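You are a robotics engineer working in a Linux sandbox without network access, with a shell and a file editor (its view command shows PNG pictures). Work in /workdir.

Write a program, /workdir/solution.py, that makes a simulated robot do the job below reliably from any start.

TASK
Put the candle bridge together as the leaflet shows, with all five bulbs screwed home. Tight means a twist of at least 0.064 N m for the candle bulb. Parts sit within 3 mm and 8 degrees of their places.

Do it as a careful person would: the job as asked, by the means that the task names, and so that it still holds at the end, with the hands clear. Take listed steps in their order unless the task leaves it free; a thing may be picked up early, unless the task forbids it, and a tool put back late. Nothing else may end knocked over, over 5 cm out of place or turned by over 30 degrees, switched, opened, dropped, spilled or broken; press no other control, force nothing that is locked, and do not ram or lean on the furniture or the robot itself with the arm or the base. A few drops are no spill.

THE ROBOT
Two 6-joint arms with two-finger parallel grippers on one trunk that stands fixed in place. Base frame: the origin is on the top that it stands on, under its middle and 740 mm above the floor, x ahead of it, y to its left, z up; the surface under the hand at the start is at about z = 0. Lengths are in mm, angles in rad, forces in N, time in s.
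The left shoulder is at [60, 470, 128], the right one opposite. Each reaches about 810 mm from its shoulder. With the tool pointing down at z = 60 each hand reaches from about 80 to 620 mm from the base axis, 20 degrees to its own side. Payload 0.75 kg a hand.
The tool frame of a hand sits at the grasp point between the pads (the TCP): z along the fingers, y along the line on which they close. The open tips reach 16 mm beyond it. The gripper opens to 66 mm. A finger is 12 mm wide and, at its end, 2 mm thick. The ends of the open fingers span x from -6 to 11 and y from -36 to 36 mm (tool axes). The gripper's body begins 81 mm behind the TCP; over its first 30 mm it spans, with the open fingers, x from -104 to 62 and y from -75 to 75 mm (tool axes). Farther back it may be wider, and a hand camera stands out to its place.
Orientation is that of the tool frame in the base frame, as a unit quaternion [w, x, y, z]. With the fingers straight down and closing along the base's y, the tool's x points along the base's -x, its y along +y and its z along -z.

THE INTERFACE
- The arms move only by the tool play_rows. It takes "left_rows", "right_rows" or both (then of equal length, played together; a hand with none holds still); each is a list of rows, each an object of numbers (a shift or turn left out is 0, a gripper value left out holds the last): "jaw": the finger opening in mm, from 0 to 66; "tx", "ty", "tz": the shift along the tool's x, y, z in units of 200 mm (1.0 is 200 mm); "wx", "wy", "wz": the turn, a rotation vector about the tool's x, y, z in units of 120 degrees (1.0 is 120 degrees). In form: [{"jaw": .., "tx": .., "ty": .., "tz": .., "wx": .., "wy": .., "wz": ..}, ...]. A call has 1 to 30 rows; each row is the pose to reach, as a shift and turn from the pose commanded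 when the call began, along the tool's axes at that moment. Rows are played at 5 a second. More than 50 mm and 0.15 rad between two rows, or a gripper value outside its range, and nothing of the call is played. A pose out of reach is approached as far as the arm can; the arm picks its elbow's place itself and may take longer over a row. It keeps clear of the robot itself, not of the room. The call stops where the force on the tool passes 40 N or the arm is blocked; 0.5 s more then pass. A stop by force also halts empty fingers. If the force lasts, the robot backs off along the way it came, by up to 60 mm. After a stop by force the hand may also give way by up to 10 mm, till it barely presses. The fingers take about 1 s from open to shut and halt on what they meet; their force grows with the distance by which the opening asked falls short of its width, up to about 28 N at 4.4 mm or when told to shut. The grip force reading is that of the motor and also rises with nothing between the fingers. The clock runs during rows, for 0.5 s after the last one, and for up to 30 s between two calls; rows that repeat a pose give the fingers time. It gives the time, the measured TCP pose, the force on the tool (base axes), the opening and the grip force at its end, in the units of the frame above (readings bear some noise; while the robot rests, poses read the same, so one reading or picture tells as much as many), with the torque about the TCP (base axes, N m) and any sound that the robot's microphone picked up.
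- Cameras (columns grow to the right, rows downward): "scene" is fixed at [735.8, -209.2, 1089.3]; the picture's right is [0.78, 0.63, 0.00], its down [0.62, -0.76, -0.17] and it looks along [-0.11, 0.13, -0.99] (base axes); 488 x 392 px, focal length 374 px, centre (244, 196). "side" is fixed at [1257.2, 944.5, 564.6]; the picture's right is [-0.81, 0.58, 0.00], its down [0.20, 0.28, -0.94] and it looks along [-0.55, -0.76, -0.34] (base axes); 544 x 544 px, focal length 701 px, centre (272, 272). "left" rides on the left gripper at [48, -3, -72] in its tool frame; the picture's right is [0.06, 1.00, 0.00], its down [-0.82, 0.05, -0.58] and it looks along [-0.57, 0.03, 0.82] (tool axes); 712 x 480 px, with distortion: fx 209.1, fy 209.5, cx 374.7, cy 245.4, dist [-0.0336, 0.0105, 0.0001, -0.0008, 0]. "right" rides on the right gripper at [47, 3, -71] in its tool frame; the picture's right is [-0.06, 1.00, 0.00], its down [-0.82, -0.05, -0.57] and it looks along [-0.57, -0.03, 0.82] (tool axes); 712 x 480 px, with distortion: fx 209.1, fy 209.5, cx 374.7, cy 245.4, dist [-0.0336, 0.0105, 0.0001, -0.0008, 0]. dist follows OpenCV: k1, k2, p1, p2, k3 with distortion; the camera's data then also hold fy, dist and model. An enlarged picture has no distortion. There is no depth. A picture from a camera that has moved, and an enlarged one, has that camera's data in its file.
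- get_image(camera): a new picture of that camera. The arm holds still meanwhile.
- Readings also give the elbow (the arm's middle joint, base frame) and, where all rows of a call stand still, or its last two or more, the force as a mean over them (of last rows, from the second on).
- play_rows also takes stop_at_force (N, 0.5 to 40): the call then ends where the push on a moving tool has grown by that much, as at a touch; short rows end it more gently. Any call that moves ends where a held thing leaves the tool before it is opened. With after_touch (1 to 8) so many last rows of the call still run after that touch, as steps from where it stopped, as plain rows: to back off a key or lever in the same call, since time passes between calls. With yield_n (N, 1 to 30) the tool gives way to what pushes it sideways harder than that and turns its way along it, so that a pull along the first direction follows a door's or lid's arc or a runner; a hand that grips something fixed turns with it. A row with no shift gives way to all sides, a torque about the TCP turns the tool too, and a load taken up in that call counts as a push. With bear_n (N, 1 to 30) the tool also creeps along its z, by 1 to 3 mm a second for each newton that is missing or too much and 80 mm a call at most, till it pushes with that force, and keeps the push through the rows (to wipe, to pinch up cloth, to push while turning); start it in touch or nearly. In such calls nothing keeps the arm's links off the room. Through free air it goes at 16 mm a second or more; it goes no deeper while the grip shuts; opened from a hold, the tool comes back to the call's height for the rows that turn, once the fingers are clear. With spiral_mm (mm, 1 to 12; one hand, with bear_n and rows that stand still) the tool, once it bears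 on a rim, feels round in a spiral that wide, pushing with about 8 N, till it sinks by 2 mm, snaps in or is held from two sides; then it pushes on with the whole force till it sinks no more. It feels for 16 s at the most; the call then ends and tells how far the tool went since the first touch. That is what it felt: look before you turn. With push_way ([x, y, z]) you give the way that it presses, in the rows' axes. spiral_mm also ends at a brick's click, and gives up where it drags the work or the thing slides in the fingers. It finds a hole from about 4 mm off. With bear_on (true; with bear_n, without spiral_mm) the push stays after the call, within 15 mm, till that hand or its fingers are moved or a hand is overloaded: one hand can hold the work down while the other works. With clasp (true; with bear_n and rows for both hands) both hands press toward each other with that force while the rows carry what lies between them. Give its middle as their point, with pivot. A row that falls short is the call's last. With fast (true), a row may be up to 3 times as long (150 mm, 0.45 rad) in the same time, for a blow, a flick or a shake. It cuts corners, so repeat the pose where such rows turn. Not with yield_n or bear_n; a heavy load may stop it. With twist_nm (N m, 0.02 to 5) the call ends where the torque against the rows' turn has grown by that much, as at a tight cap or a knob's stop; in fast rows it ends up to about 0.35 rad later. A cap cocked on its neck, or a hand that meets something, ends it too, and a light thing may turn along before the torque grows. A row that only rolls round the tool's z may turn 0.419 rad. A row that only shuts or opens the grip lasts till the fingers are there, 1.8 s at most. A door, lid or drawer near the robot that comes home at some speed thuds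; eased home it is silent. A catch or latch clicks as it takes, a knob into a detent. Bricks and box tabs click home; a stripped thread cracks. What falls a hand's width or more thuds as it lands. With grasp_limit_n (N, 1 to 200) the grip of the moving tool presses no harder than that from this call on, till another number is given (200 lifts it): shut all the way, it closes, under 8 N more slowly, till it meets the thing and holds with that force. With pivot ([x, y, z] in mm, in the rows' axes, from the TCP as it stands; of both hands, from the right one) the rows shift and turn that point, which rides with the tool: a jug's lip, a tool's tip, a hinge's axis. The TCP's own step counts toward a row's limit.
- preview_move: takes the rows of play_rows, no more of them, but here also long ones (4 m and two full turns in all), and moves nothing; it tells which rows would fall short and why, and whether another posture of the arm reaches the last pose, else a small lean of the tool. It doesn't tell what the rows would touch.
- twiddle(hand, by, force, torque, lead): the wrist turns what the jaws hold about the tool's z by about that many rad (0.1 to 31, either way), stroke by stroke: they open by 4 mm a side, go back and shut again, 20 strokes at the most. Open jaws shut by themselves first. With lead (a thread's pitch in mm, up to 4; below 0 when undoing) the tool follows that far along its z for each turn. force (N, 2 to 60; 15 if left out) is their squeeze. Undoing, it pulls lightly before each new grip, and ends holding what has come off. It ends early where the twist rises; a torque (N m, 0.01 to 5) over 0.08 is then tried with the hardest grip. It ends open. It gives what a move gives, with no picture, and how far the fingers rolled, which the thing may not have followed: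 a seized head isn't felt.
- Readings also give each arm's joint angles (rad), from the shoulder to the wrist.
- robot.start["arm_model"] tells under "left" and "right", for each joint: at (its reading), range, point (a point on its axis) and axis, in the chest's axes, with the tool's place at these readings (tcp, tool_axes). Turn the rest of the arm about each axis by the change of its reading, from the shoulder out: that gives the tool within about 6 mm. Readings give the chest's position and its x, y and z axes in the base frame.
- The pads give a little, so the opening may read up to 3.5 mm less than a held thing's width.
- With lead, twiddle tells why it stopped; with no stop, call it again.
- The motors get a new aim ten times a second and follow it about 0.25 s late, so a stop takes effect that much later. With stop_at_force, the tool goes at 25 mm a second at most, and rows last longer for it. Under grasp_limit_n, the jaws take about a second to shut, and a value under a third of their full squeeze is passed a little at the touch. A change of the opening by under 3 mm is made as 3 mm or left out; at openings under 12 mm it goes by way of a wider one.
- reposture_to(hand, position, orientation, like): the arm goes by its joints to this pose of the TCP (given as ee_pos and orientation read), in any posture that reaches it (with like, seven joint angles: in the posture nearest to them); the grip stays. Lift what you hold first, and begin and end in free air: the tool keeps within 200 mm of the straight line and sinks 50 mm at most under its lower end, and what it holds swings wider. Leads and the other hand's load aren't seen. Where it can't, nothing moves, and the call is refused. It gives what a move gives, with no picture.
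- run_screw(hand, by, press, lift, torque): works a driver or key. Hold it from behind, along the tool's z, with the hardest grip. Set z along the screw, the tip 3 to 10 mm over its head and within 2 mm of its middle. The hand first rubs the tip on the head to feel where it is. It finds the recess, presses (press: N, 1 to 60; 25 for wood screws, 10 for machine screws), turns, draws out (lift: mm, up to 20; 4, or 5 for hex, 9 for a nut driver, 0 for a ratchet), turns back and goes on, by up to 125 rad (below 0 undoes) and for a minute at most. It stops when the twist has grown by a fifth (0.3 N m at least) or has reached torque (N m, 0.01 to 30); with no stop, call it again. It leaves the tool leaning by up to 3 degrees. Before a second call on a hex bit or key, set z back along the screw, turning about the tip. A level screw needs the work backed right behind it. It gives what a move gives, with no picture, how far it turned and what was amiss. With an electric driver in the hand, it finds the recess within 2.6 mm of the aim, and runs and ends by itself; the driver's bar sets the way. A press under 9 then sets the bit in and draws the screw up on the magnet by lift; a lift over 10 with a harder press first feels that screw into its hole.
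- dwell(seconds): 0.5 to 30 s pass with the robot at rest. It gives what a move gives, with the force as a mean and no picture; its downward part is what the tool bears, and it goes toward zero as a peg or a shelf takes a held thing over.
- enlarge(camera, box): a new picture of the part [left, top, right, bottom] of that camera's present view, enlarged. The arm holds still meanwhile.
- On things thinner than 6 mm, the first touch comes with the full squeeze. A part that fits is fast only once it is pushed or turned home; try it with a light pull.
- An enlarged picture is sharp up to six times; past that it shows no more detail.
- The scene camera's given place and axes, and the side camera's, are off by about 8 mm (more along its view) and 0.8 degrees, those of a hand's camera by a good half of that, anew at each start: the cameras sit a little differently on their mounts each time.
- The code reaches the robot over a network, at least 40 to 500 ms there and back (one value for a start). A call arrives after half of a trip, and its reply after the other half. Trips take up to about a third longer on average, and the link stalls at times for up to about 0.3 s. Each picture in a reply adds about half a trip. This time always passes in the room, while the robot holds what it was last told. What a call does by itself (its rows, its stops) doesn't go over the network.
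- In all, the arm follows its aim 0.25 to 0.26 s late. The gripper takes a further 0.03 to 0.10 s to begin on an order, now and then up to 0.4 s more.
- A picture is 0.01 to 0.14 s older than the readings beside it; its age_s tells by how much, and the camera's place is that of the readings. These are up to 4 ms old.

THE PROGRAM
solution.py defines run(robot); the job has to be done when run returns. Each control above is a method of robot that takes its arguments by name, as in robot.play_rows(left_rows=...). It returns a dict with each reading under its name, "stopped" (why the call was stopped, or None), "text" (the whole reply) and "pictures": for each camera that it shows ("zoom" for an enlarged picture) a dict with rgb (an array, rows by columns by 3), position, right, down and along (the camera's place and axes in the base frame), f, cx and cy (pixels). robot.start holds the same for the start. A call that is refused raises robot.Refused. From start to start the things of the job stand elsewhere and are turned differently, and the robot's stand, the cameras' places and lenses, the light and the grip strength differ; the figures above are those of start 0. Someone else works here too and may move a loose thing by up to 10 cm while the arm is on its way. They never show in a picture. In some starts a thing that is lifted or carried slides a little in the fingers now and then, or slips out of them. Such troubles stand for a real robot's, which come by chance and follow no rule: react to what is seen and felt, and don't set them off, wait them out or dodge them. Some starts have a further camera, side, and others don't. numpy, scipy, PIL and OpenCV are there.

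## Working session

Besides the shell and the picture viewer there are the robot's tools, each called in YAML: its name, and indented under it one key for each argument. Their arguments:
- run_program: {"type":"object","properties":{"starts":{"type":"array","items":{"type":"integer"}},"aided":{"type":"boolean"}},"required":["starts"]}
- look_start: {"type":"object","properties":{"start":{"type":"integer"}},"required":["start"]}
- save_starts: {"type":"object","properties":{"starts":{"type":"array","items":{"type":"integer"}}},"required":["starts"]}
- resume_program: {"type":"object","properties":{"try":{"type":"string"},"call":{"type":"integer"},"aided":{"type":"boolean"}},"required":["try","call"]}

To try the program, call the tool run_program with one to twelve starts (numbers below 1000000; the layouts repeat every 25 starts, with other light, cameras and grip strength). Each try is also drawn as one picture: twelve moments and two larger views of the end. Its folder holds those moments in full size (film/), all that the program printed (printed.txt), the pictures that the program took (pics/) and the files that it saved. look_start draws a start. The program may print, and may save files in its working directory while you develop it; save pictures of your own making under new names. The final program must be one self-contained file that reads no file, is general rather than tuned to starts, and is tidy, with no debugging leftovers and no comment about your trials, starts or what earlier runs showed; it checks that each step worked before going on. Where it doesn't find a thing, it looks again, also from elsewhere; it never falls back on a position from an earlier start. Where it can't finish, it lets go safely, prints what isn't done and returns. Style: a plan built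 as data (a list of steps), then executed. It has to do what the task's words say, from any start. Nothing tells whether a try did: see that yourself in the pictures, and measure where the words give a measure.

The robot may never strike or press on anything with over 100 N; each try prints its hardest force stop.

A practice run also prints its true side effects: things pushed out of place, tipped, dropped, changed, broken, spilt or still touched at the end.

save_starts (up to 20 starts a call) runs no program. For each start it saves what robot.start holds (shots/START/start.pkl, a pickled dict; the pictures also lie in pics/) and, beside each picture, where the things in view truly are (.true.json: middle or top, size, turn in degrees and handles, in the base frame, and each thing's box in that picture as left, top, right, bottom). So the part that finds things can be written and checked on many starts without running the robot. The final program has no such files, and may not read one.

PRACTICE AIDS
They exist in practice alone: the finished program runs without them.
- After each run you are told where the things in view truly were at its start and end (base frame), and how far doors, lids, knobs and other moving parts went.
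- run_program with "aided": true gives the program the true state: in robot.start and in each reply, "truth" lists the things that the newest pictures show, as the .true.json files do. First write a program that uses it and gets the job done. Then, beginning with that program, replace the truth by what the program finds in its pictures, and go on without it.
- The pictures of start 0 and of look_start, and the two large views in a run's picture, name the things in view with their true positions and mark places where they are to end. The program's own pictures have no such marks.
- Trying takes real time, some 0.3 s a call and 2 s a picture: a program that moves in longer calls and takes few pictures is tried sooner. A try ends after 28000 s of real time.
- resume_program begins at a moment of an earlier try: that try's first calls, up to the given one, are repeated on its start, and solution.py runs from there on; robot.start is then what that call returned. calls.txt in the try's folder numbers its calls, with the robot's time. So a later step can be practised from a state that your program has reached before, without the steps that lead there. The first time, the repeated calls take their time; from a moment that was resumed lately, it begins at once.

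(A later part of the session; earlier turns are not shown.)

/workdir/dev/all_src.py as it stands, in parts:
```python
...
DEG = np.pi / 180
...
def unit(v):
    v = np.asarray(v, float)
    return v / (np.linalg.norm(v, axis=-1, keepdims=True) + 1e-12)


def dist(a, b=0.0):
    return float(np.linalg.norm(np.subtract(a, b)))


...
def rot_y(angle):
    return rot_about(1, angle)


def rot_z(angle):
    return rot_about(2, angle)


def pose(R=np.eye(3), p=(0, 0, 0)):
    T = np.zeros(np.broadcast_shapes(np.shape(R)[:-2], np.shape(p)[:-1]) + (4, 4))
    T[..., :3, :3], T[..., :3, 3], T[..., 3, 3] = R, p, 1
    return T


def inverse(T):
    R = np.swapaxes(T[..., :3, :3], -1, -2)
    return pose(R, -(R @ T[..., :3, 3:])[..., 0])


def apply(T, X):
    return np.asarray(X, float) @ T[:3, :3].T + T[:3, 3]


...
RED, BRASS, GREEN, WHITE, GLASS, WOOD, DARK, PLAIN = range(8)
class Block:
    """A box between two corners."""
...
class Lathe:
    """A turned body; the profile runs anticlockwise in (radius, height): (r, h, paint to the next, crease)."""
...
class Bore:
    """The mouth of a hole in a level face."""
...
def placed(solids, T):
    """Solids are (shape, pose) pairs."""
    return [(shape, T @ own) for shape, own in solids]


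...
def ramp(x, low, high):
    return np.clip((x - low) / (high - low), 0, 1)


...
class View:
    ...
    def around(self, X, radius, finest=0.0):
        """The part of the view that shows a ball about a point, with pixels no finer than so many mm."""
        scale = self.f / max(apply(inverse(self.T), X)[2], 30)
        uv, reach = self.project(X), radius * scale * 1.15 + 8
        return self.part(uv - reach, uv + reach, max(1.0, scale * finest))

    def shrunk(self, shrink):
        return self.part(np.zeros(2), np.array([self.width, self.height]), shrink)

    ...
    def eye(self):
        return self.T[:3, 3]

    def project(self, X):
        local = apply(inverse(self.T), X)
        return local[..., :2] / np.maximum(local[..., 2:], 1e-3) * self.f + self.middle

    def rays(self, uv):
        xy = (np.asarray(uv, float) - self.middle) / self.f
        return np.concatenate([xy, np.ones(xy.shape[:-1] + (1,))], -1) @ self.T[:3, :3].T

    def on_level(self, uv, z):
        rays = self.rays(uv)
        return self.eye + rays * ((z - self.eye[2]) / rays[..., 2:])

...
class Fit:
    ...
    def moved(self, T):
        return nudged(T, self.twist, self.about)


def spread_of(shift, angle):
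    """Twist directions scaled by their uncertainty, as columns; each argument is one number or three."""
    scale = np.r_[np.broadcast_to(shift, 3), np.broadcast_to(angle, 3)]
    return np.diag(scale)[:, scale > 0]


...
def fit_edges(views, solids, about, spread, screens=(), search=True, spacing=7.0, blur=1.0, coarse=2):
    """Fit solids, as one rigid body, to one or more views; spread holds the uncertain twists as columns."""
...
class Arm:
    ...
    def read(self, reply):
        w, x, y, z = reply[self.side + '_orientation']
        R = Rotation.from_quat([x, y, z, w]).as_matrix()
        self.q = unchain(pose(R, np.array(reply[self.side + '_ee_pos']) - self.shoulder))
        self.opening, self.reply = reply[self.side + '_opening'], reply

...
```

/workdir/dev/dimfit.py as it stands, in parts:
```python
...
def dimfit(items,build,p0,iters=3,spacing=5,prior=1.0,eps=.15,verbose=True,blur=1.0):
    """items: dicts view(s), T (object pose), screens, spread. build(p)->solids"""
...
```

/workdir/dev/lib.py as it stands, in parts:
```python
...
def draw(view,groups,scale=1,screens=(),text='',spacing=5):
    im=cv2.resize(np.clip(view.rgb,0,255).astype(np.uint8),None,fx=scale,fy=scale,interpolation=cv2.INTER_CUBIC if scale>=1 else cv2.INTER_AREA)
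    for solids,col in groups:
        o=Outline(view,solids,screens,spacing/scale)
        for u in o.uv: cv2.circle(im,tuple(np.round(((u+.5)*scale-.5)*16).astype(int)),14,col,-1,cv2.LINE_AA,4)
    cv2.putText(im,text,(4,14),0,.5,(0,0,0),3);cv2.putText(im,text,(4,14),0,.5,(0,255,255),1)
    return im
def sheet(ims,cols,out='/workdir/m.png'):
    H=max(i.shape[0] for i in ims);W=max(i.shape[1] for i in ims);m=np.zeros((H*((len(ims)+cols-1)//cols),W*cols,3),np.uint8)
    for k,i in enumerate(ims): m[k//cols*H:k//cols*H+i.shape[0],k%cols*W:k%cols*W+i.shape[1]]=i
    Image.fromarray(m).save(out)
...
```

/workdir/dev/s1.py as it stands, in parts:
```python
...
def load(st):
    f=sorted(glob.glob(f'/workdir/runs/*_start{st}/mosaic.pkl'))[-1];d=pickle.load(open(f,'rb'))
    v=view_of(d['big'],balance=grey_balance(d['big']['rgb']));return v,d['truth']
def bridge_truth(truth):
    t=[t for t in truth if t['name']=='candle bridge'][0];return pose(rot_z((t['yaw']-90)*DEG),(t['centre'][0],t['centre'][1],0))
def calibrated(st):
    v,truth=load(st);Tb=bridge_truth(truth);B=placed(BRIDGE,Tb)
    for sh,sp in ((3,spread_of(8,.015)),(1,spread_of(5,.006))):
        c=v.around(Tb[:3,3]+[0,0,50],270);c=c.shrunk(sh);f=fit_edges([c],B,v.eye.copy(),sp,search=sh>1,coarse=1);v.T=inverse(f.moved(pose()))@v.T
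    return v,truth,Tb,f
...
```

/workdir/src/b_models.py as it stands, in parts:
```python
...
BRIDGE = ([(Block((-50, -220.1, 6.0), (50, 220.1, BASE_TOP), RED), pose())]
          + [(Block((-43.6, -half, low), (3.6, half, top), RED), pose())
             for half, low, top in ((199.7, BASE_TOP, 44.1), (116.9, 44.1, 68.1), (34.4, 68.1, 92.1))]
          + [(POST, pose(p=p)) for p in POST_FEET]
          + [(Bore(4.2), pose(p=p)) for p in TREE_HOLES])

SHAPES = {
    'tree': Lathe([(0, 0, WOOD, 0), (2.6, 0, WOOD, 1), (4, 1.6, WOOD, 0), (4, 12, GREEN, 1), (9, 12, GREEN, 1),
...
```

View /workdir/m.png

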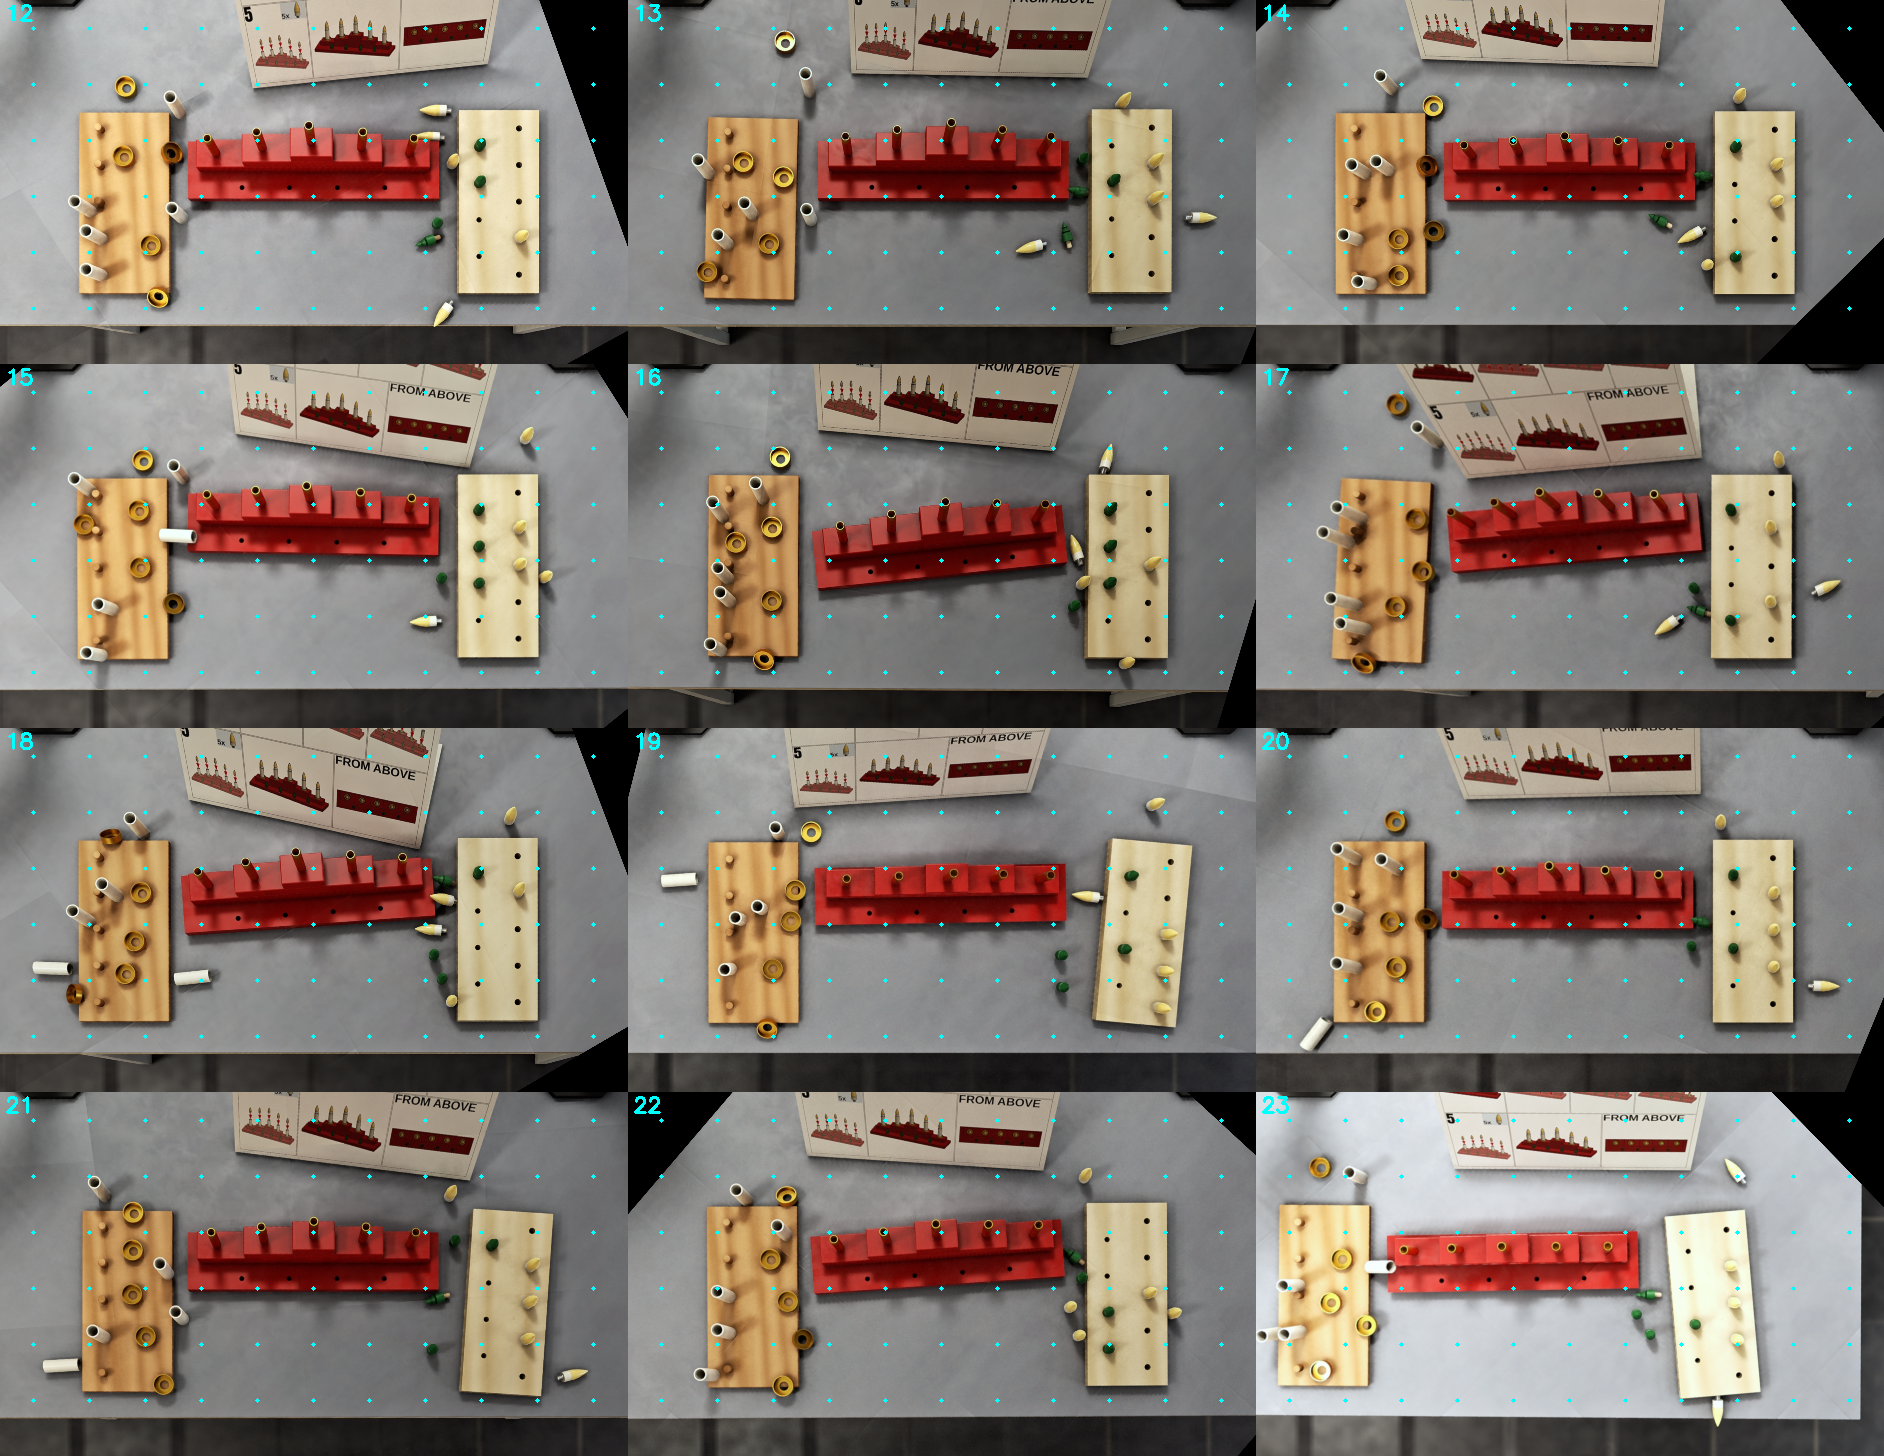

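```bash
cd /workdir/dev; cat dimfit.py | head -30; python3 - <<'E'
from s1 import *
for st,bl,br,tops,prop in ((1,(408,196),(642,273),[(443,32),(708,112)],None),(7,(203,262),(367,98),[(84,134)],(122,194)),(9,(558,236),(653,448),[(687,132)],None)):
    v,truth,Tb,f=calibrated(st);P=lambda u:(np.array(u)+.5)/.42-.5
    a,b=v.on_level(P(bl),1),v.on_level(P(br),1);n=unit(b-a);print(st,a,b,dist(a,b))
    for t,c in zip(tops,(a,b)):
        r=v.rays(P(t));X=v.eye+r*((c-v.eye)@n)/(r@n);d=X-c;print('  top',X,np.hypot(*d[:2]),d[2],dist(d),np.degrees(np.arctan2(np.hypot(*d[:2]),d[2])))
    if prop: X=v.on_level(P(prop),0);print('  prop',X,dist(X,a),(X-a)@n)
E
```

```text
from lib import *
from scipy.spatial import cKDTree
def dimfit(items,build,p0,iters=3,spacing=5,prior=1.0,eps=.15,verbose=True,blur=1.0):
    """items: dicts view(s), T (object pose), screens, spread. build(p)->solids"""
    names=list(p0);p=np.array([p0[k] for k in names],float)
    for it in range(iters):
        base=build(dict(zip(names,p)));pert=[build(dict(zip(names,p+eps*np.eye(len(p))[k]))) for k in range(len(p))]
        H=np.eye(len(p))/prior**2;g=np.zeros(len(p));rs=[]
        for e in items:
            vs=e['views'];about=e.get('about',e['T'][:3,3]).copy()
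            f=fit_edges(vs,placed(base,e['T']),about,e['spread'],e['screens'],search=False,spacing=spacing,blur=blur);e['T']=f.moved(e['T']);e['found']=f.found
            A=[];W=[];r=[]
            for v in vs:
                o=Outline(v,placed(base,e['T']),e['screens'],spacing)
                if len(o.X)<8: continue
                off,worth=o.edges_near(4,blur);sh=worth*np.exp(-.5*(off/(1.0*blur))**2);tot=sh.sum(1);aim=(sh*off).sum(1)/(tot+1e-9);w=tot/(tot+.12)
                Jp=np.einsum('ni,nik->nk',o.normal,o.motion(about))@e['spread'];Jd=np.zeros((len(w),len(p)))
                for k,m in enumerate(pert):
                    o2=Outline(v,placed(m,e['T']),(),spacing);key=lambda o:np.c_[o.X,o.normal*3,o.owner*100]
                    d,i=cKDTree(key(o2)).query(key(o));dd=np.einsum('ni,ni->n',o2.uv[i]-o.uv,unit(o.normal+o2.normal[i]))/eps
                    lim=2.2*np.linalg.norm(o.slopes,axis=(1,2));bad=np.abs(dd)>lim;Jd[:,k]=np.where(bad,0,dd);w=w*~bad
                A.append(np.c_[Jd,Jp]);W.append(w);r.append(aim)
            if not A: continue
            A=np.vstack(A);W=np.concatenate(W);r=np.concatenate(r);M=A.T@(A*W[:,None]);b=A.T@(W*r);n=len(p);M[n:,n:]+=np.eye(len(M)-n)
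            K=M[:n,n:]@np.linalg.inv(M[n:,n:]);H+=M[:n,:n]-K@M[n:,:n];g+=b[:n]-K@b[n:];rs.append(np.sqrt((W*r*r).sum()/W.sum()))
        p=p+1.3*np.linalg.solve(H,g)
        if verbose: print(it,'rms %.3f found %.3f'%(np.mean(rs),np.mean([e['found'] for e in items])),{k:round(float(x),2) for k,x in zip(names,p)},flush=True)
    print('sd',dict(zip(names,np.sqrt(np.diag(np.linalg.inv(H))).round(2).tolist())))
    return dict(zip(names,p))
1 [ 308.77 -190.      1.  ] [284.77 232.28   1.  ] 422.9610248376922
  top [ 149.05 -199.08  250.94] 159.98433640626007 249.93961586845626 296.75713887929106 32.622980440932764
  top [103.79 221.99 223.43] 181.27719784762667 222.42578487572473 286.9401544522303 39.18006243888404
7 [ 261.29 -277.62    1.  ] [268.92 140.2    1.  ] 417.89342315838695
  top [  82.62 -274.36  225.75] 178.69846684609092 224.74502673208895 287.12970778717903 38.488787296164716
  prop [  66.86 -276.69    0.  ] 194.4325553194192 -2.6194575041830075
9 [ 260.7  -139.59    1.  ] [290.14 280.23   1.  ] 420.8489527536366
  top [ 110.13 -129.03  256.16] 150.93556159534296 255.16213537539284 296.4612269478622 30.60550548147629
```

```bash
cd /workdir/dev; cat > s2.py <<'E'
from s1 import *
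from dimfit import dimfit
def patch(v,X):
    u=v.project(np.array(X,float)).astype(int);p=v.pixels[u[1]-6:u[1]+6,u[0]-6:u[0]+6].reshape(-1,3)*v.balance;m=np.median(p,0)+6;return np.r_[m[0],m[1]/m[0],m[2]/m[0]]
for st in range(24):
    v,truth,Tb,f=calibrated(st);y=Tb[1,3] if Tb[1,3]<-40 else 0
    print(st,'orange',patch(v,(480,-337+y,12)),'pale',patch(v,(515,330+y,20)),'paper',patch(v,(215,-30,75)),'table',patch(v,(620,0,0)),'red',patch(v,apply(Tb,(35,0,21))))
E
python3 s2.py
```

```text
0 orange [241.4    0.79   0.5 ] pale [234.07   0.92   0.72] paper [210.14   0.93   0.83] table [140.79   1.     1.01] red [117.35   0.13   0.1 ]
1 orange [201.13   0.84   0.57] pale [203.09   0.95   0.81] paper [173.82   0.94   0.86] table [140.64   1.     1.  ] red [116.25   0.11   0.1 ]
2 orange [195.27   0.74   0.44] pale [180.15   0.89   0.66] paper [180.63   0.93   0.81] table [125.51   1.     1.01] red [107.46   0.11   0.1 ]
3 orange [210.29   0.81   0.53] pale [202.43   0.93   0.72] paper [163.14   0.9    0.79] table [125.82   1.     1.  ] red [91.45  0.11  0.1 ]
4 orange [186.02   0.74   0.45] pale [202.2    0.91   0.73] paper [161.75   0.9    0.81] table [116.24   1.     1.01] red [97.02  0.11  0.09]
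5 orange [208.3    0.77   0.49] pale [208.3    0.92   0.72] paper [143.56   0.96   0.88] table [124.34   1.     1.  ] red [98.55  0.1   0.09]
6 orange [216.     0.81   0.53] pale [226.     0.95   0.8 ] paper [186.     0.94   0.85] table [155.   1.   1.] red [116.     0.11   0.09]
7 orange [181.66   0.71   0.43] pale [208.31   0.94   0.74] paper [174.76   0.92   0.83] table [122.45   1.     1.01] red [100.74   0.12   0.1 ]
8 orange [209.02   0.79   0.5 ] pale [205.65   0.94   0.75] paper [87.78  0.86  0.73] table [128.2    1.     0.99] red [97.41  0.12  0.1 ]
9 orange [169.53   0.75   0.46] pale [182.9    0.93   0.74] paper [156.16   0.9    0.78] table [112.96   1.     1.  ] red [90.34  0.13  0.12]
10 orange [177.88   0.74   0.46] pale [167.46   0.87   0.61] paper [115.9    0.87   0.71] table [119.54   1.     1.  ] red [95.58  0.1   0.09]
11 orange [121.14   0.7    0.43] pale [181.36   0.93   0.74] paper [164.98   0.93   0.85] table [117.77   1.     1.01] red [100.42   0.11   0.09]
12 orange [250.48   0.84   0.58] pale [245.49   0.95   0.81] paper [185.62   0.97   0.92] table [169.65   1.     1.01] red [145.7    0.12   0.1 ]
13 orange [206.56   0.78   0.48] pale [207.03   0.94   0.73] paper [167.58   0.92   0.82] table [125.3   1.    1. ] red [90.55  0.11  0.1 ]
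14 orange [214.45   0.79   0.5 ] pale [216.84   0.94   0.75] paper [187.26   0.93   0.83] table [139.56   1.     1.  ] red [109.99   0.13   0.1 ]
15 orange [237.31   0.82   0.52] pale [231.57   0.94   0.76] paper [176.14   0.98   0.92] table [159.89   1.     1.  ] red [123.09   0.12   0.1 ]
16 orange [187.63   0.74   0.48] pale [200.25   0.91   0.7 ] paper [166.26   0.91   0.79] table [121.58   1.     0.99] red [92.44  0.11  0.1 ]
17 orange [217.39   0.8    0.51] pale [219.38   0.95   0.78] paper [176.5    0.93   0.82] table [137.62   1.01   1.  ] red [105.71   0.13   0.11]
18 orange [175.37   0.72   0.44] pale [215.69   0.95   0.79] paper [182.42   0.94   0.84] table [140.08   1.     1.  ] red [108.83   0.11   0.09]
19 orange [168.33   0.71   0.43] pale [224.07   0.94   0.76] paper [183.     0.92   0.84] table [142.91   1.     1.01] red [105.75   0.14   0.12]
20 orange [201.83   0.76   0.47] pale [219.46   0.94   0.76] paper [189.1    0.93   0.83] table [143.08   1.     0.99] red [114.69   0.15   0.13]
21 orange [208.48   0.78   0.5 ] pale [200.62   0.91   0.71] paper [179.97   0.91   0.8 ] table [121.98   1.     1.  ] red [100.36   0.11   0.1 ]
22 orange [209.12   0.79   0.5 ] pale [209.61   0.94   0.75] paper [186.11   0.94   0.84] table [138.15   1.     1.  ] red [109.76   0.13   0.11]
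23 orange [252.94   0.89   0.65] pale [253.92   1.03   0.93] paper [230.58   0.98   0.94] table [201.42   1.02   1.04] red [172.25   0.23   0.2 ]
```

```bash
cd /workdir; python3 - <<'E'
s=open('src/b_models.py').read()
s=s.replace('''SHAPES = {''','''# The rack with pegs for the sleeves, the stand with holes for trees and bulbs, and the leaflet on its prop.
RACK_TOP, STAND_TOP = 12.0, 20.0
RACK_PEGS = [np.array([64.0 * k, -42.5, RACK_TOP]) for k in range(-2, 3)]
STAND_HOLES = {'tree': [np.array([64.0 * k - 96, -35.0, STAND_TOP]) for k in range(4)],
               'bulb': [np.array([64.0 * k, 35.0, STAND_TOP]) for k in range(-2, 3)]}
PEG = Lathe([(0, 0, WOOD, 0), (7, 0, WOOD, 0), (7, 17, WOOD, 1), (0, 17, WOOD, 0)])
LEANING = pose(rot_y(-35 * DEG))
FIXTURES = {
    'bridge': BRIDGE,
    'rack': [(Block((-160, -80, 0), (160, 80, RACK_TOP), WOOD, False), pose())] + [(PEG, pose(p=p)) for p in RACK_PEGS],
    'stand': ([(Block((-160, -70, 0), (160, 70, STAND_TOP), PLAIN, False), pose())]
              + [(Bore(r), pose(p=p)) for kind, r in (('tree', 4.4), ('bulb', 5)) for p in STAND_HOLES[kind]]),
    'leaflet': [(Block((-2, -210, 0), (0, 210, 297), PLAIN), LEANING)],
}

SHAPES = {''')
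open('src/b_models.py','w').write(s)
E
cat > src/e_scene.py <<'E'


# ---------------------------------------------------------------- finding the bridge, the boards and the leaflet

FLAT = spread_of((1, 1, 0), (0, 0, 0.01))


def find_face(view, likeness, face, around, reach):
    """The level pose, within a reach about a point, at which a flat face best covers what the likeness map marks."""
    corner, sides = face[0], face[1:] - face[0]
    sizes = np.linalg.norm(sides, axis=1)
    t = np.linspace(0.06, 0.94, 8)

    def ring(inset):
        low, high = inset / sizes, 1 - inset / sizes
        shares = [(a, b) for a in (low[0], high[0]) for b in t] + [(a, b) for b in (low[1], high[1]) for a in t]
        return corner + np.array(shares) @ sides

    def scores(guesses, inset, blurred):
        X = np.vstack([ring(inset), ring(-inset)]) @ np.swapaxes(rot_z(guesses[:, 2]), 1, 2)
        uv = view.project(X + guesses[:, None] * (1, 1, 0)).astype(np.float32)
        seen = cv2.remap(blurred, uv, None, cv2.INTER_LINEAR, borderValue=0.5)
        return seen[:, :32].mean(1) - 0.7 * seen[:, 32:].mean(1)

    steps = np.array([16, 16, 6 * DEG])
    guesses = np.array(list(itertools.product(*(np.arange(-r, r + 1e-6, s) for r, s in zip((*reach, 30 * DEG), steps)))))
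    guesses[:, :2] += around
    for inset in (16, 10, 6, 6):
        blurred = cv2.GaussianBlur(likeness, (0, 0), inset * view.f / view.eye[2] / 2)
        best = guesses[np.argmax(scores(guesses, inset, blurred))]
        steps = steps / 2
        guesses = best + steps * np.array(list(itertools.product(range(-2, 3), repeat=3)))
    return pose(rot_z(best[2]), (best[0], best[1], 0))


def top_face(solid):
    """A corner and its two neighbours on the broad upper face of a block."""
    block, T = solid
    k = int(np.argmin(block.half))
    corners = block.corners[block.corners[:, k] == block.high[k]]
    return apply(T, corners[:3])


def fit_fixture(view, name, T, spread, screens=(), search=True):
    solids = placed(FIXTURES[name], T)
    crop = view.around(apply(solids[0][1], solids[0][0].centre), solids[0][0].radius + 40, 1.5 if search else 0.7)
    fit = fit_edges([crop], solids, T[:3, 3].copy(), spread, screens, search, coarse=1)
    return fit.moved(T), fit


def level_pose(T):
    return pose(rot_z(np.arctan2(T[1, 0], T[0, 0])), T[:3, 3] * (1, 1, 0))


def find_fixtures(view):
    """Poses of the bridge, the boards and the leaflet; the camera's height and tilt are put right by the bridge."""
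    small = view.shrunk(4)
    r, g, b = np.moveaxis(small.blurred(0.8) + 6, -1, 0)
    red = ramp(g / r, 0.6, 0.45) * ramp(b / g, 0.6, 0.75)
    warm = ramp(r / b, 1.03, 1.07) * ramp(r, 50, 80)
    T = find_face(small, red, top_face(BRIDGE[0]), (470, 0), (180, 260))
    fits = [fit_fixture(view, 'bridge', T @ pose(rot_z(a)), spread_of((10, 6, 10), 0.02)) for a in (0, np.pi)]
    T = max(fits, key=lambda pair: pair[1].found)[0]
    T, fit = fit_fixture(view, 'bridge', T, spread_of(5, 0.01), search=False)
    if fit.found < 0.4:
        return None
    view.T = small.T = level_pose(T) @ inverse(T) @ view.T
    found = {'bridge': level_pose(T)}
    boards = [find_face(small, warm * (1 - red), top_face(FIXTURES['stand'][0]), T[:2, 3] + (40, side * 340), (150, 130))
              for side in (-1, 1)]
    warmth = [np.median(cv2.remap(r / b, small.project(apply(B, STAND_HOLES['tree']) + (0, 25, 0))[None]
                                  .astype(np.float32), None, cv2.INTER_LINEAR)) for B in boards]
    for name, B in zip(('rack', 'stand'), boards if warmth[0] > warmth[1] else boards[::-1]):
        fits = [fit_fixture(view, name, B @ pose(rot_z(a)), FLAT * 5) for a in (0, np.pi)]
        found[name] = fit_fixture(view, name, max(fits, key=lambda pair: pair[1].found)[0], FLAT * 2, search=False)[0]
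    L = find_face(small, warm, top_face(FIXTURES['leaflet'][0]), T[:2, 3] - (190, 0), (120, 200))
    found['leaflet'] = fit_fixture(view, 'leaflet', L, FLAT * 5)[0]
    return found
E
cd dev; cat > s3.py <<'E'
from s1 import *
ims=[];out={}
for st in range(24):
    v,truth=load(st);t=time.time();F=find_fixtures(v);Tb=bridge_truth(truth);A=Tb@inverse(F['bridge'])
    xy=lambda T:np.r_[T[:2,3],np.degrees(np.arctan2(T[1,0],T[0,0]))].round(1)
    print(st,'%.1fs'%(time.time()-t),'off',xy(F['bridge'])-xy(Tb),*[(k[0]+str(xy(A@T))) for k,T in F.items() if k!='bridge'],'z',round(v.eye[2]-calibrated(st)[0].eye[2],1))
    out[st]=(A@v.T,{k:A@T for k,T in F.items()})
    if st in(2,7,17,18,19,23): ims.append(draw(v.shrunk(3.1),[(placed(FIXTURES[k],T),(0,255,255)) for k,T in F.items()],spacing=6))
sheet(ims,3);pickle.dump(out,open('fix.pkl','wb'))
E
python3 s3.py
```

```text
0 1.1s off [-15.6   8.6   0. ] r[ 515.1 -334.    -0. ] s[530.3 330.4  -1.8] l[255.9  28.3  -1.1] z -0.6
1 0.7s off [-17.4   3.    0.1] r[ 514.7 -334.4   -0. ] s[515.7 324.9  -0.1] l[289.2  16.2   0.1] z -3.6
2 0.7s off [ 4.1 -5.6  0.8] r[ 515.2 -434.2    0.3] s[514.3 224.8  -0. ] l[291.8 -58.6 -10.9] z -1.1
3 0.7s off [ 4.2 -3.2  0.3] r[ 512.6 -334.9   -0.2] s[516.1 323.7  -0.5] l[286.3 -28.4   3.4] z -2.4
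4 0.7s off [ 10.6 -19.7   0.7] r[ 515.5 -433.7    0.1] s[510.1 240.9  -1.7] l[312.1 -21.9   4.9] z -1.8
5 0.8s off [ -6.2 -12.1   0.8] r[ 511.8 -334.3   -0.5] s[517.8 324.2  -0.7] l[287.4 113.7   5.2] z -3.0
6 0.8s off [-17.9  -3.2   0.3] r[ 514.7 -334.6   -0.1] s[514.8 324.9   0.1] l[318.6  15.5  10.7] z -1.9
7 1.0s off [-13.2  10.1  -0.8] r[ 515.6 -434.9    0.2] s[514.4 244.3  -0.8] l[266.1 -71.4  -3. ] z -0.7
8 0.9s off [-7.7 -6.6 -0.2] r[ 514.7 -334.2    0.1] s[515.  339.7  -0.4] l[302.6 -82.7  -1.7] z -1.0
9 0.8s off [-13.2  -7.7  -0.4] r[ 525.6 -332.4    2.2] s[515.  325.3   0. ] l[283.2  70.1  -3.7] z -0.4
10 0.8s off [14.   3.9 -0.5] r[ 464.9 -384.1    0. ] s[453.6 302.5   2.9] l[260.9  42.6  -0.8] z -3.1
11 0.8s off [-3.8 13.5  0.2] r[ 463.5 -384.9   -0.1] s[465.3 274.   -0.3] l[272.9  43.1  -0.3] z -3.7
12 0.7s off [-2.6 22.7 -0.2] r[ 514.8 -334.4    0. ] s[514.8 324.8  -0.1] l[286.1  98.2   6. ] z -1.5
13 0.8s off [-6.4 -4.  -0. ] r[ 525.  -337.7   -1.5] s[514.  330.4  -0.2] l[283.3  54.2  -1.1] z -2.2
14 0.8s off [ 0.4 -3.9 -0. ] r[ 514.9 -334.3    0.1] s[515.1 324.7  -0.1] l[264.7 -54.5  -2.8] z -0.3
15 0.7s off [10.8  3.5 -0.2] r[ 517.2 -337.9    0.3] s[513.7 324.4   0.2] l[309.4  70.3  -8.4] z -0.9
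16 0.7s off [-13.8  -2.2   0.1] r[ 513.1 -333.8   -0.5] s[516.6 324.5  -0.5] l[285.3  -7.   -5.1] z -1.7
17 1.0s off [13.9  6.1 -0.1] r[ 520.5 -329.5   -2.9] s[515.7 326.   -0.1] l[340.1  25.9   6.1] z -2.9
18 1.0s off [  4.5 -10.5   0.1] r[ 514.4 -335.1    0.1] s[514.4 324.2  -0. ] l[327.1 -16.9 -12.1] z -1.4
19 1.0s off [ 16.5 -23.8  -0.5] r[ 514.9 -335.1    0. ] s[515.6 351.5  -5.3] l[286.6 -53.6   3.7] z -0.1
20 1.0s off [-3.3 21.8 -0.6] r[ 515.  -335.    -0.2] s[515.5 325.1  -0. ] l[270.4  21.6   0.1] z 0.7
21 1.0s off [-2.  -7.6  0.2] r[ 525.4 -329.6   -0.1] s[529.6 338.7  -3.9] l[283.   70.6  -8.1] z -1.3
22 1.0s off [ -6.5 -13.5   0.4] r[ 516.7 -335.     0.4] s[513.3 324.5   0.3] l[282.1 -28.1  -3.8] z -0.4
23 0.8s off [-2.8  9.8  0.1] r[ 512.  -435.1   -0.5] s[527.2 250.9   5. ] l[296.6   5.   -0.7] z -0.4
```

View /workdir/m.png

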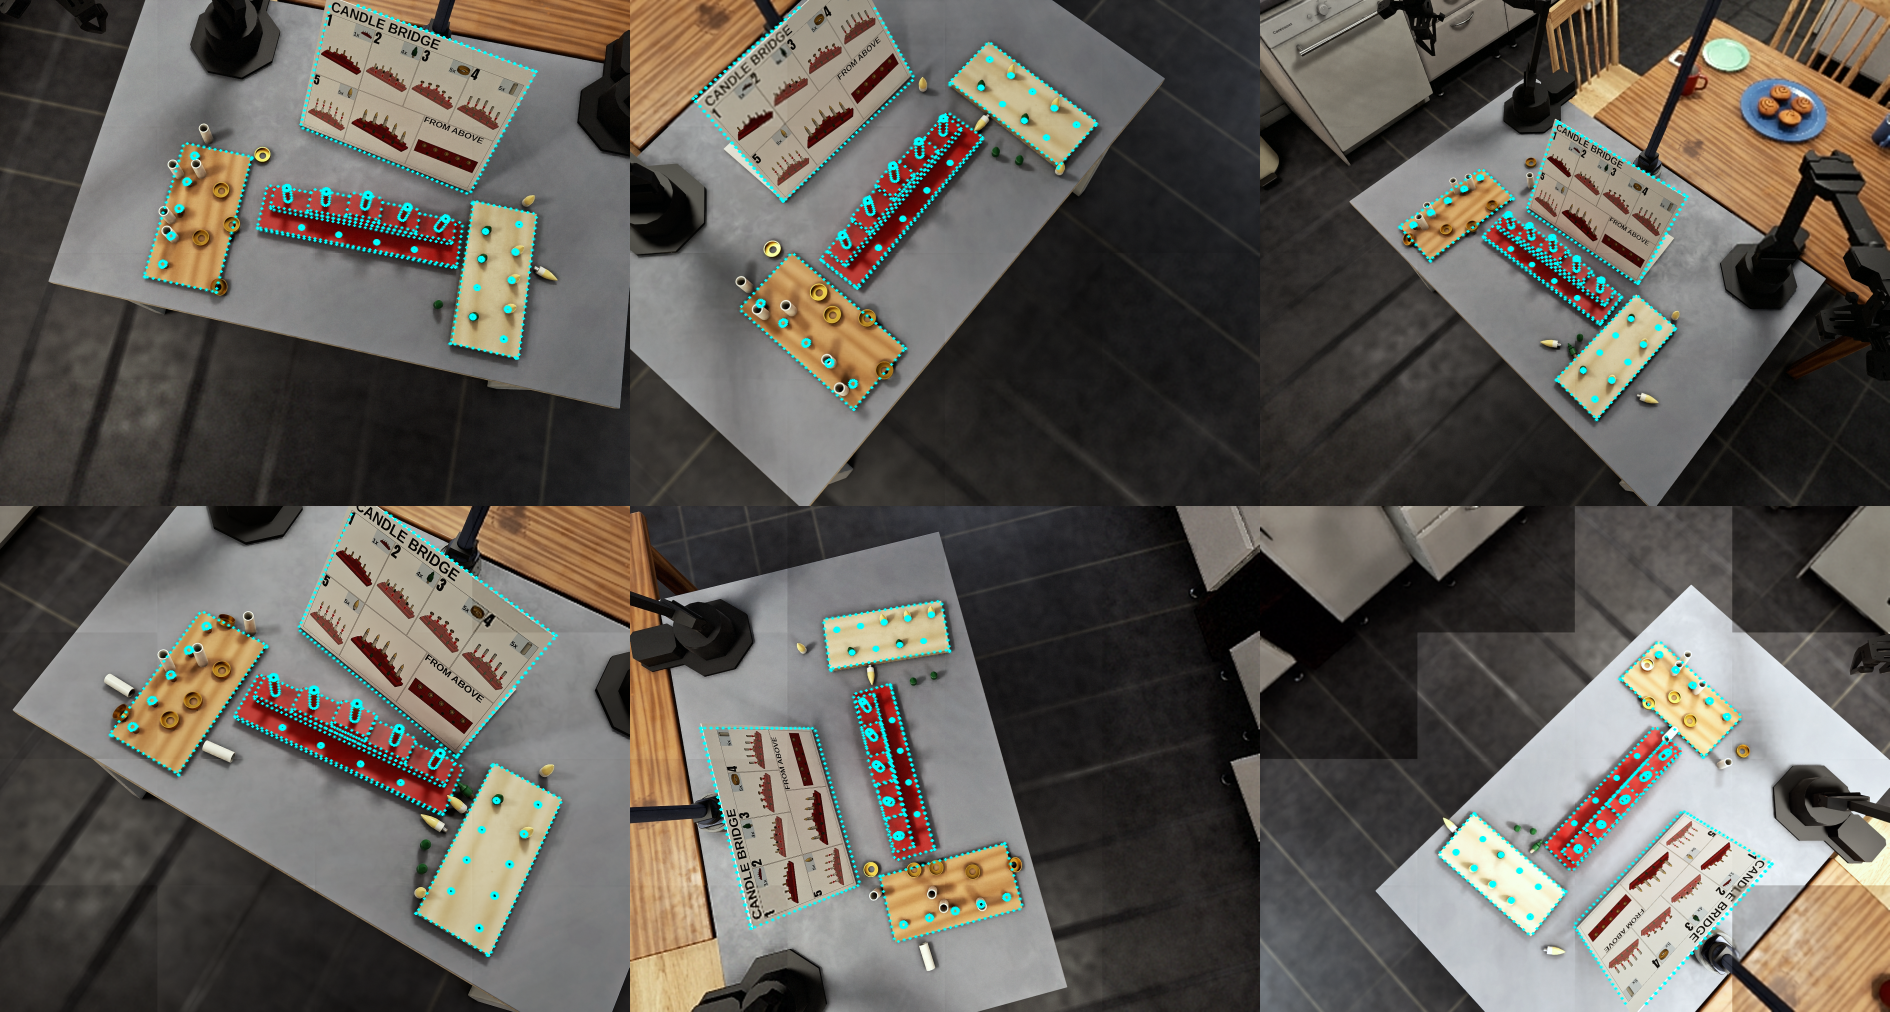

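```bash
cd /workdir/dev; cat > s4.py <<'E'
from s1 import *
from dimfit import dimfit
fix=pickle.load(open('fix.pkl','rb'));V={}
for st in range(0,24):
    v,_=load(st);v.T=fix[st][0];V[st]={k:v.around(apply(fix[st][1][k],c),r) for k,c,r in(('rack',(0,0,0),200),('stand',(0,0,0),200),('leaflet',(-90,0,110),280))}
    for c in V[st].values(): c.pixels=c.pixels.copy()
def items(k,sp): return [dict(views=[V[st][k]],T=fix[st][1][k],screens=(),spread=sp) for st in V]
def rack(p):
    PG=Lathe([(0,0,WOOD,0),(p['r'],0,WOOD,0),(p['r'],p['h'],WOOD,1),(0,p['h'],WOOD,0)])
    return [(Block((-p['a'],-p['b'],0),(p['a'],p['b'],p['t']),WOOD,False),pose())]+[(PG,pose(p=(64*k,p['y'],p['t']))) for k in range(-2,3)]
dimfit(items('rack',FLAT),rack,dict(a=160,b=80,t=12,y=-40,r=7,h=17),4,prior=3)
def stand(p): return [(Block((-p['a'],-p['b'],0),(p['a'],p['b'],p['t']),PLAIN,False),pose())]+[(Bore(p['r1']),pose(p=(64*k-96,p['y1'],p['t']))) for k in range(4)]+[(Bore(p['r2']),pose(p=(64*k,p['y2'],p['t']))) for k in range(-2,3)]
dimfit(items('stand',FLAT),stand,dict(a=160,b=70,t=20,y1=-35,y2=35,r1=4.4,r2=5),3,prior=3)
for ang in (35,38,40,42,45):
    r=[]
    for e in items('leaflet',FLAT*6):
        f=fit_edges([e['views'][0].shrunk(2)],placed([(FIXTURES['leaflet'][0][0],pose(rot_y(-ang*DEG)))],e['T']),e['T'][:3,3],e['spread'],coarse=1);r.append(f.found)
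    print(ang,np.array(r),np.mean(r))
E
python3 s4.py
```

```text
0 rms 0.886 found 0.689 {'a': 159.43, 'b': 79.31, 't': 11.39, 'y': -40.33, 'r': 6.51, 'h': 16.14}
1 rms 0.518 found 0.773 {'a': 159.6, 'b': 79.44, 't': 10.95, 'y': -40.41, 'r': 6.29, 'h': 15.35}
2 rms 0.484 found 0.780 {'a': 159.64, 'b': 79.46, 't': 10.53, 'y': -40.34, 'r': 6.18, 'h': 15.32}
3 rms 0.478 found 0.782 {'a': 159.69, 'b': 79.48, 't': 10.24, 'y': -40.25, 'r': 6.12, 'h': 15.41}
sd {'a': 0.04, 'b': 0.02, 't': 0.24, 'y': 0.03, 'r': 0.02, 'h': 0.1}
0 rms 0.394 found 0.765 {'a': 160.15, 'b': 70.05, 't': 20.39, 'y1': -34.94, 'y2': 35.02, 'r1': 4.4, 'r2': 5.19}
1 rms 0.357 found 0.768 {'a': 160.1, 'b': 70.04, 't': 20.42, 'y1': -34.94, 'y2': 35.01, 'r1': 4.4, 'r2': 5.19}
2 rms 0.358 found 0.768 {'a': 160.11, 'b': 70.04, 't': 20.43, 'y1': -34.94, 'y2': 35.0, 'r1': 4.4, 'r2': 5.19}
sd {'a': 0.04, 'b': 0.02, 't': 0.23, 'y1': 0.03, 'y2': 0.03, 'r1': 0.02, 'r2': 0.02}
35 [0.66 0.6  0.71 0.77 0.73 0.74 0.7  0.67 0.69 0.65 0.68 0.69 0.72 0.72 0.74 0.67 0.74 0.63 0.71 0.69 0.67 0.64 0.71 0.56] 0.6863737021598334
38 [0.71 0.64 0.63 0.63 0.63 0.72 0.64 0.58 0.59 0.58 0.66 0.58 0.72 0.76 0.56 0.52 0.72 0.61 0.54 0.63 0.65 0.58 0.58 0.48] 0.6233358816061789
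40 [0.59 0.56 0.53 0.71 0.64 0.63 0.53 0.57 0.58 0.53 0.62 0.59 0.59 0.73 0.54 0.52 0.7  0.58 0.55 0.62 0.69 0.56 0.48 0.59] 0.5927064551546645
42 [0.61 0.58 0.53 0.71 0.65 0.64 0.57 0.56 0.63 0.52 0.64 0.6  0.57 0.71 0.56 0.52 0.7  0.56 0.6  0.63 0.69 0.57 0.55 0.46] 0.5988272194541461
45 [0.62 0.56 0.62 0.7  0.57 0.63 0.58 0.52 0.61 0.55 0.55 0.6  0.53 0.72 0.58 0.56 0.7  0.53 0.61 0.57 0.65 0.57 0.49 0.42] 0.5860549046057255
```

```bash
cd /workdir/dev; cat > s5.py <<'E'
from s1 import *
from dimfit import dimfit
fix=pickle.load(open('fix.pkl','rb'));V={}
for st in range(0,24):
    v,_=load(st);v.T=fix[st][0];V[st]=v.around(apply(fix[st][1]['leaflet'],(-90,0,110)),290,1.6)
it=[dict(views=[V[st]],T=fix[st][1]['leaflet'],screens=(),spread=FLAT*3) for st in V]
B=lambda p:[(Block((-p['t'],-p['w'],0),(0,p['w'],p['h']),PLAIN),pose(rot_y(-p['a']/3*DEG),(0,0,p['z'])))]
p=dimfit(it,B,dict(w=210,h=300,a=105,z=2,t=2),5,prior=3,blur=1.5)
print(np.array([e['found'] for e in it]))
sheet([draw(V[st],[(placed(B(p),it[st]['T']),(0,255,255))],spacing=14) for st in(1,7,17,19,20,23)],6)
E
python3 s5.py
```

```text
0 rms 0.824 found 0.709 {'w': 210.26, 'h': 300.28, 'a': 102.12, 'z': 2.54, 't': 0.12}
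1 rms 0.745 found 0.730 {'w': 210.4, 'h': 299.27, 'a': 100.27, 'z': 5.0, 't': -0.39}
2 rms 0.757 found 0.746 {'w': 210.55, 'h': 296.7, 'a': 96.79, 'z': 5.98, 't': 8.92}
3 rms 0.773 found 0.755 {'w': 211.12, 'h': 298.16, 'a': 95.4, 'z': 4.88, 't': 4.09}
4 rms 0.635 found 0.778 {'w': 211.24, 'h': 300.49, 'a': 92.87, 'z': 2.64, 't': 1.2}
sd {'w': 0.2, 'h': 0.36, 'a': 0.26, 'z': 1.04, 't': 0.17}
[0.83 0.6  0.84 0.83 0.78 0.83 0.82 0.79 0.8  0.76 0.83 0.81 0.83 0.83 0.83 0.78 0.84 0.71 0.75 0.67 0.68 0.81 0.78 0.66]
```

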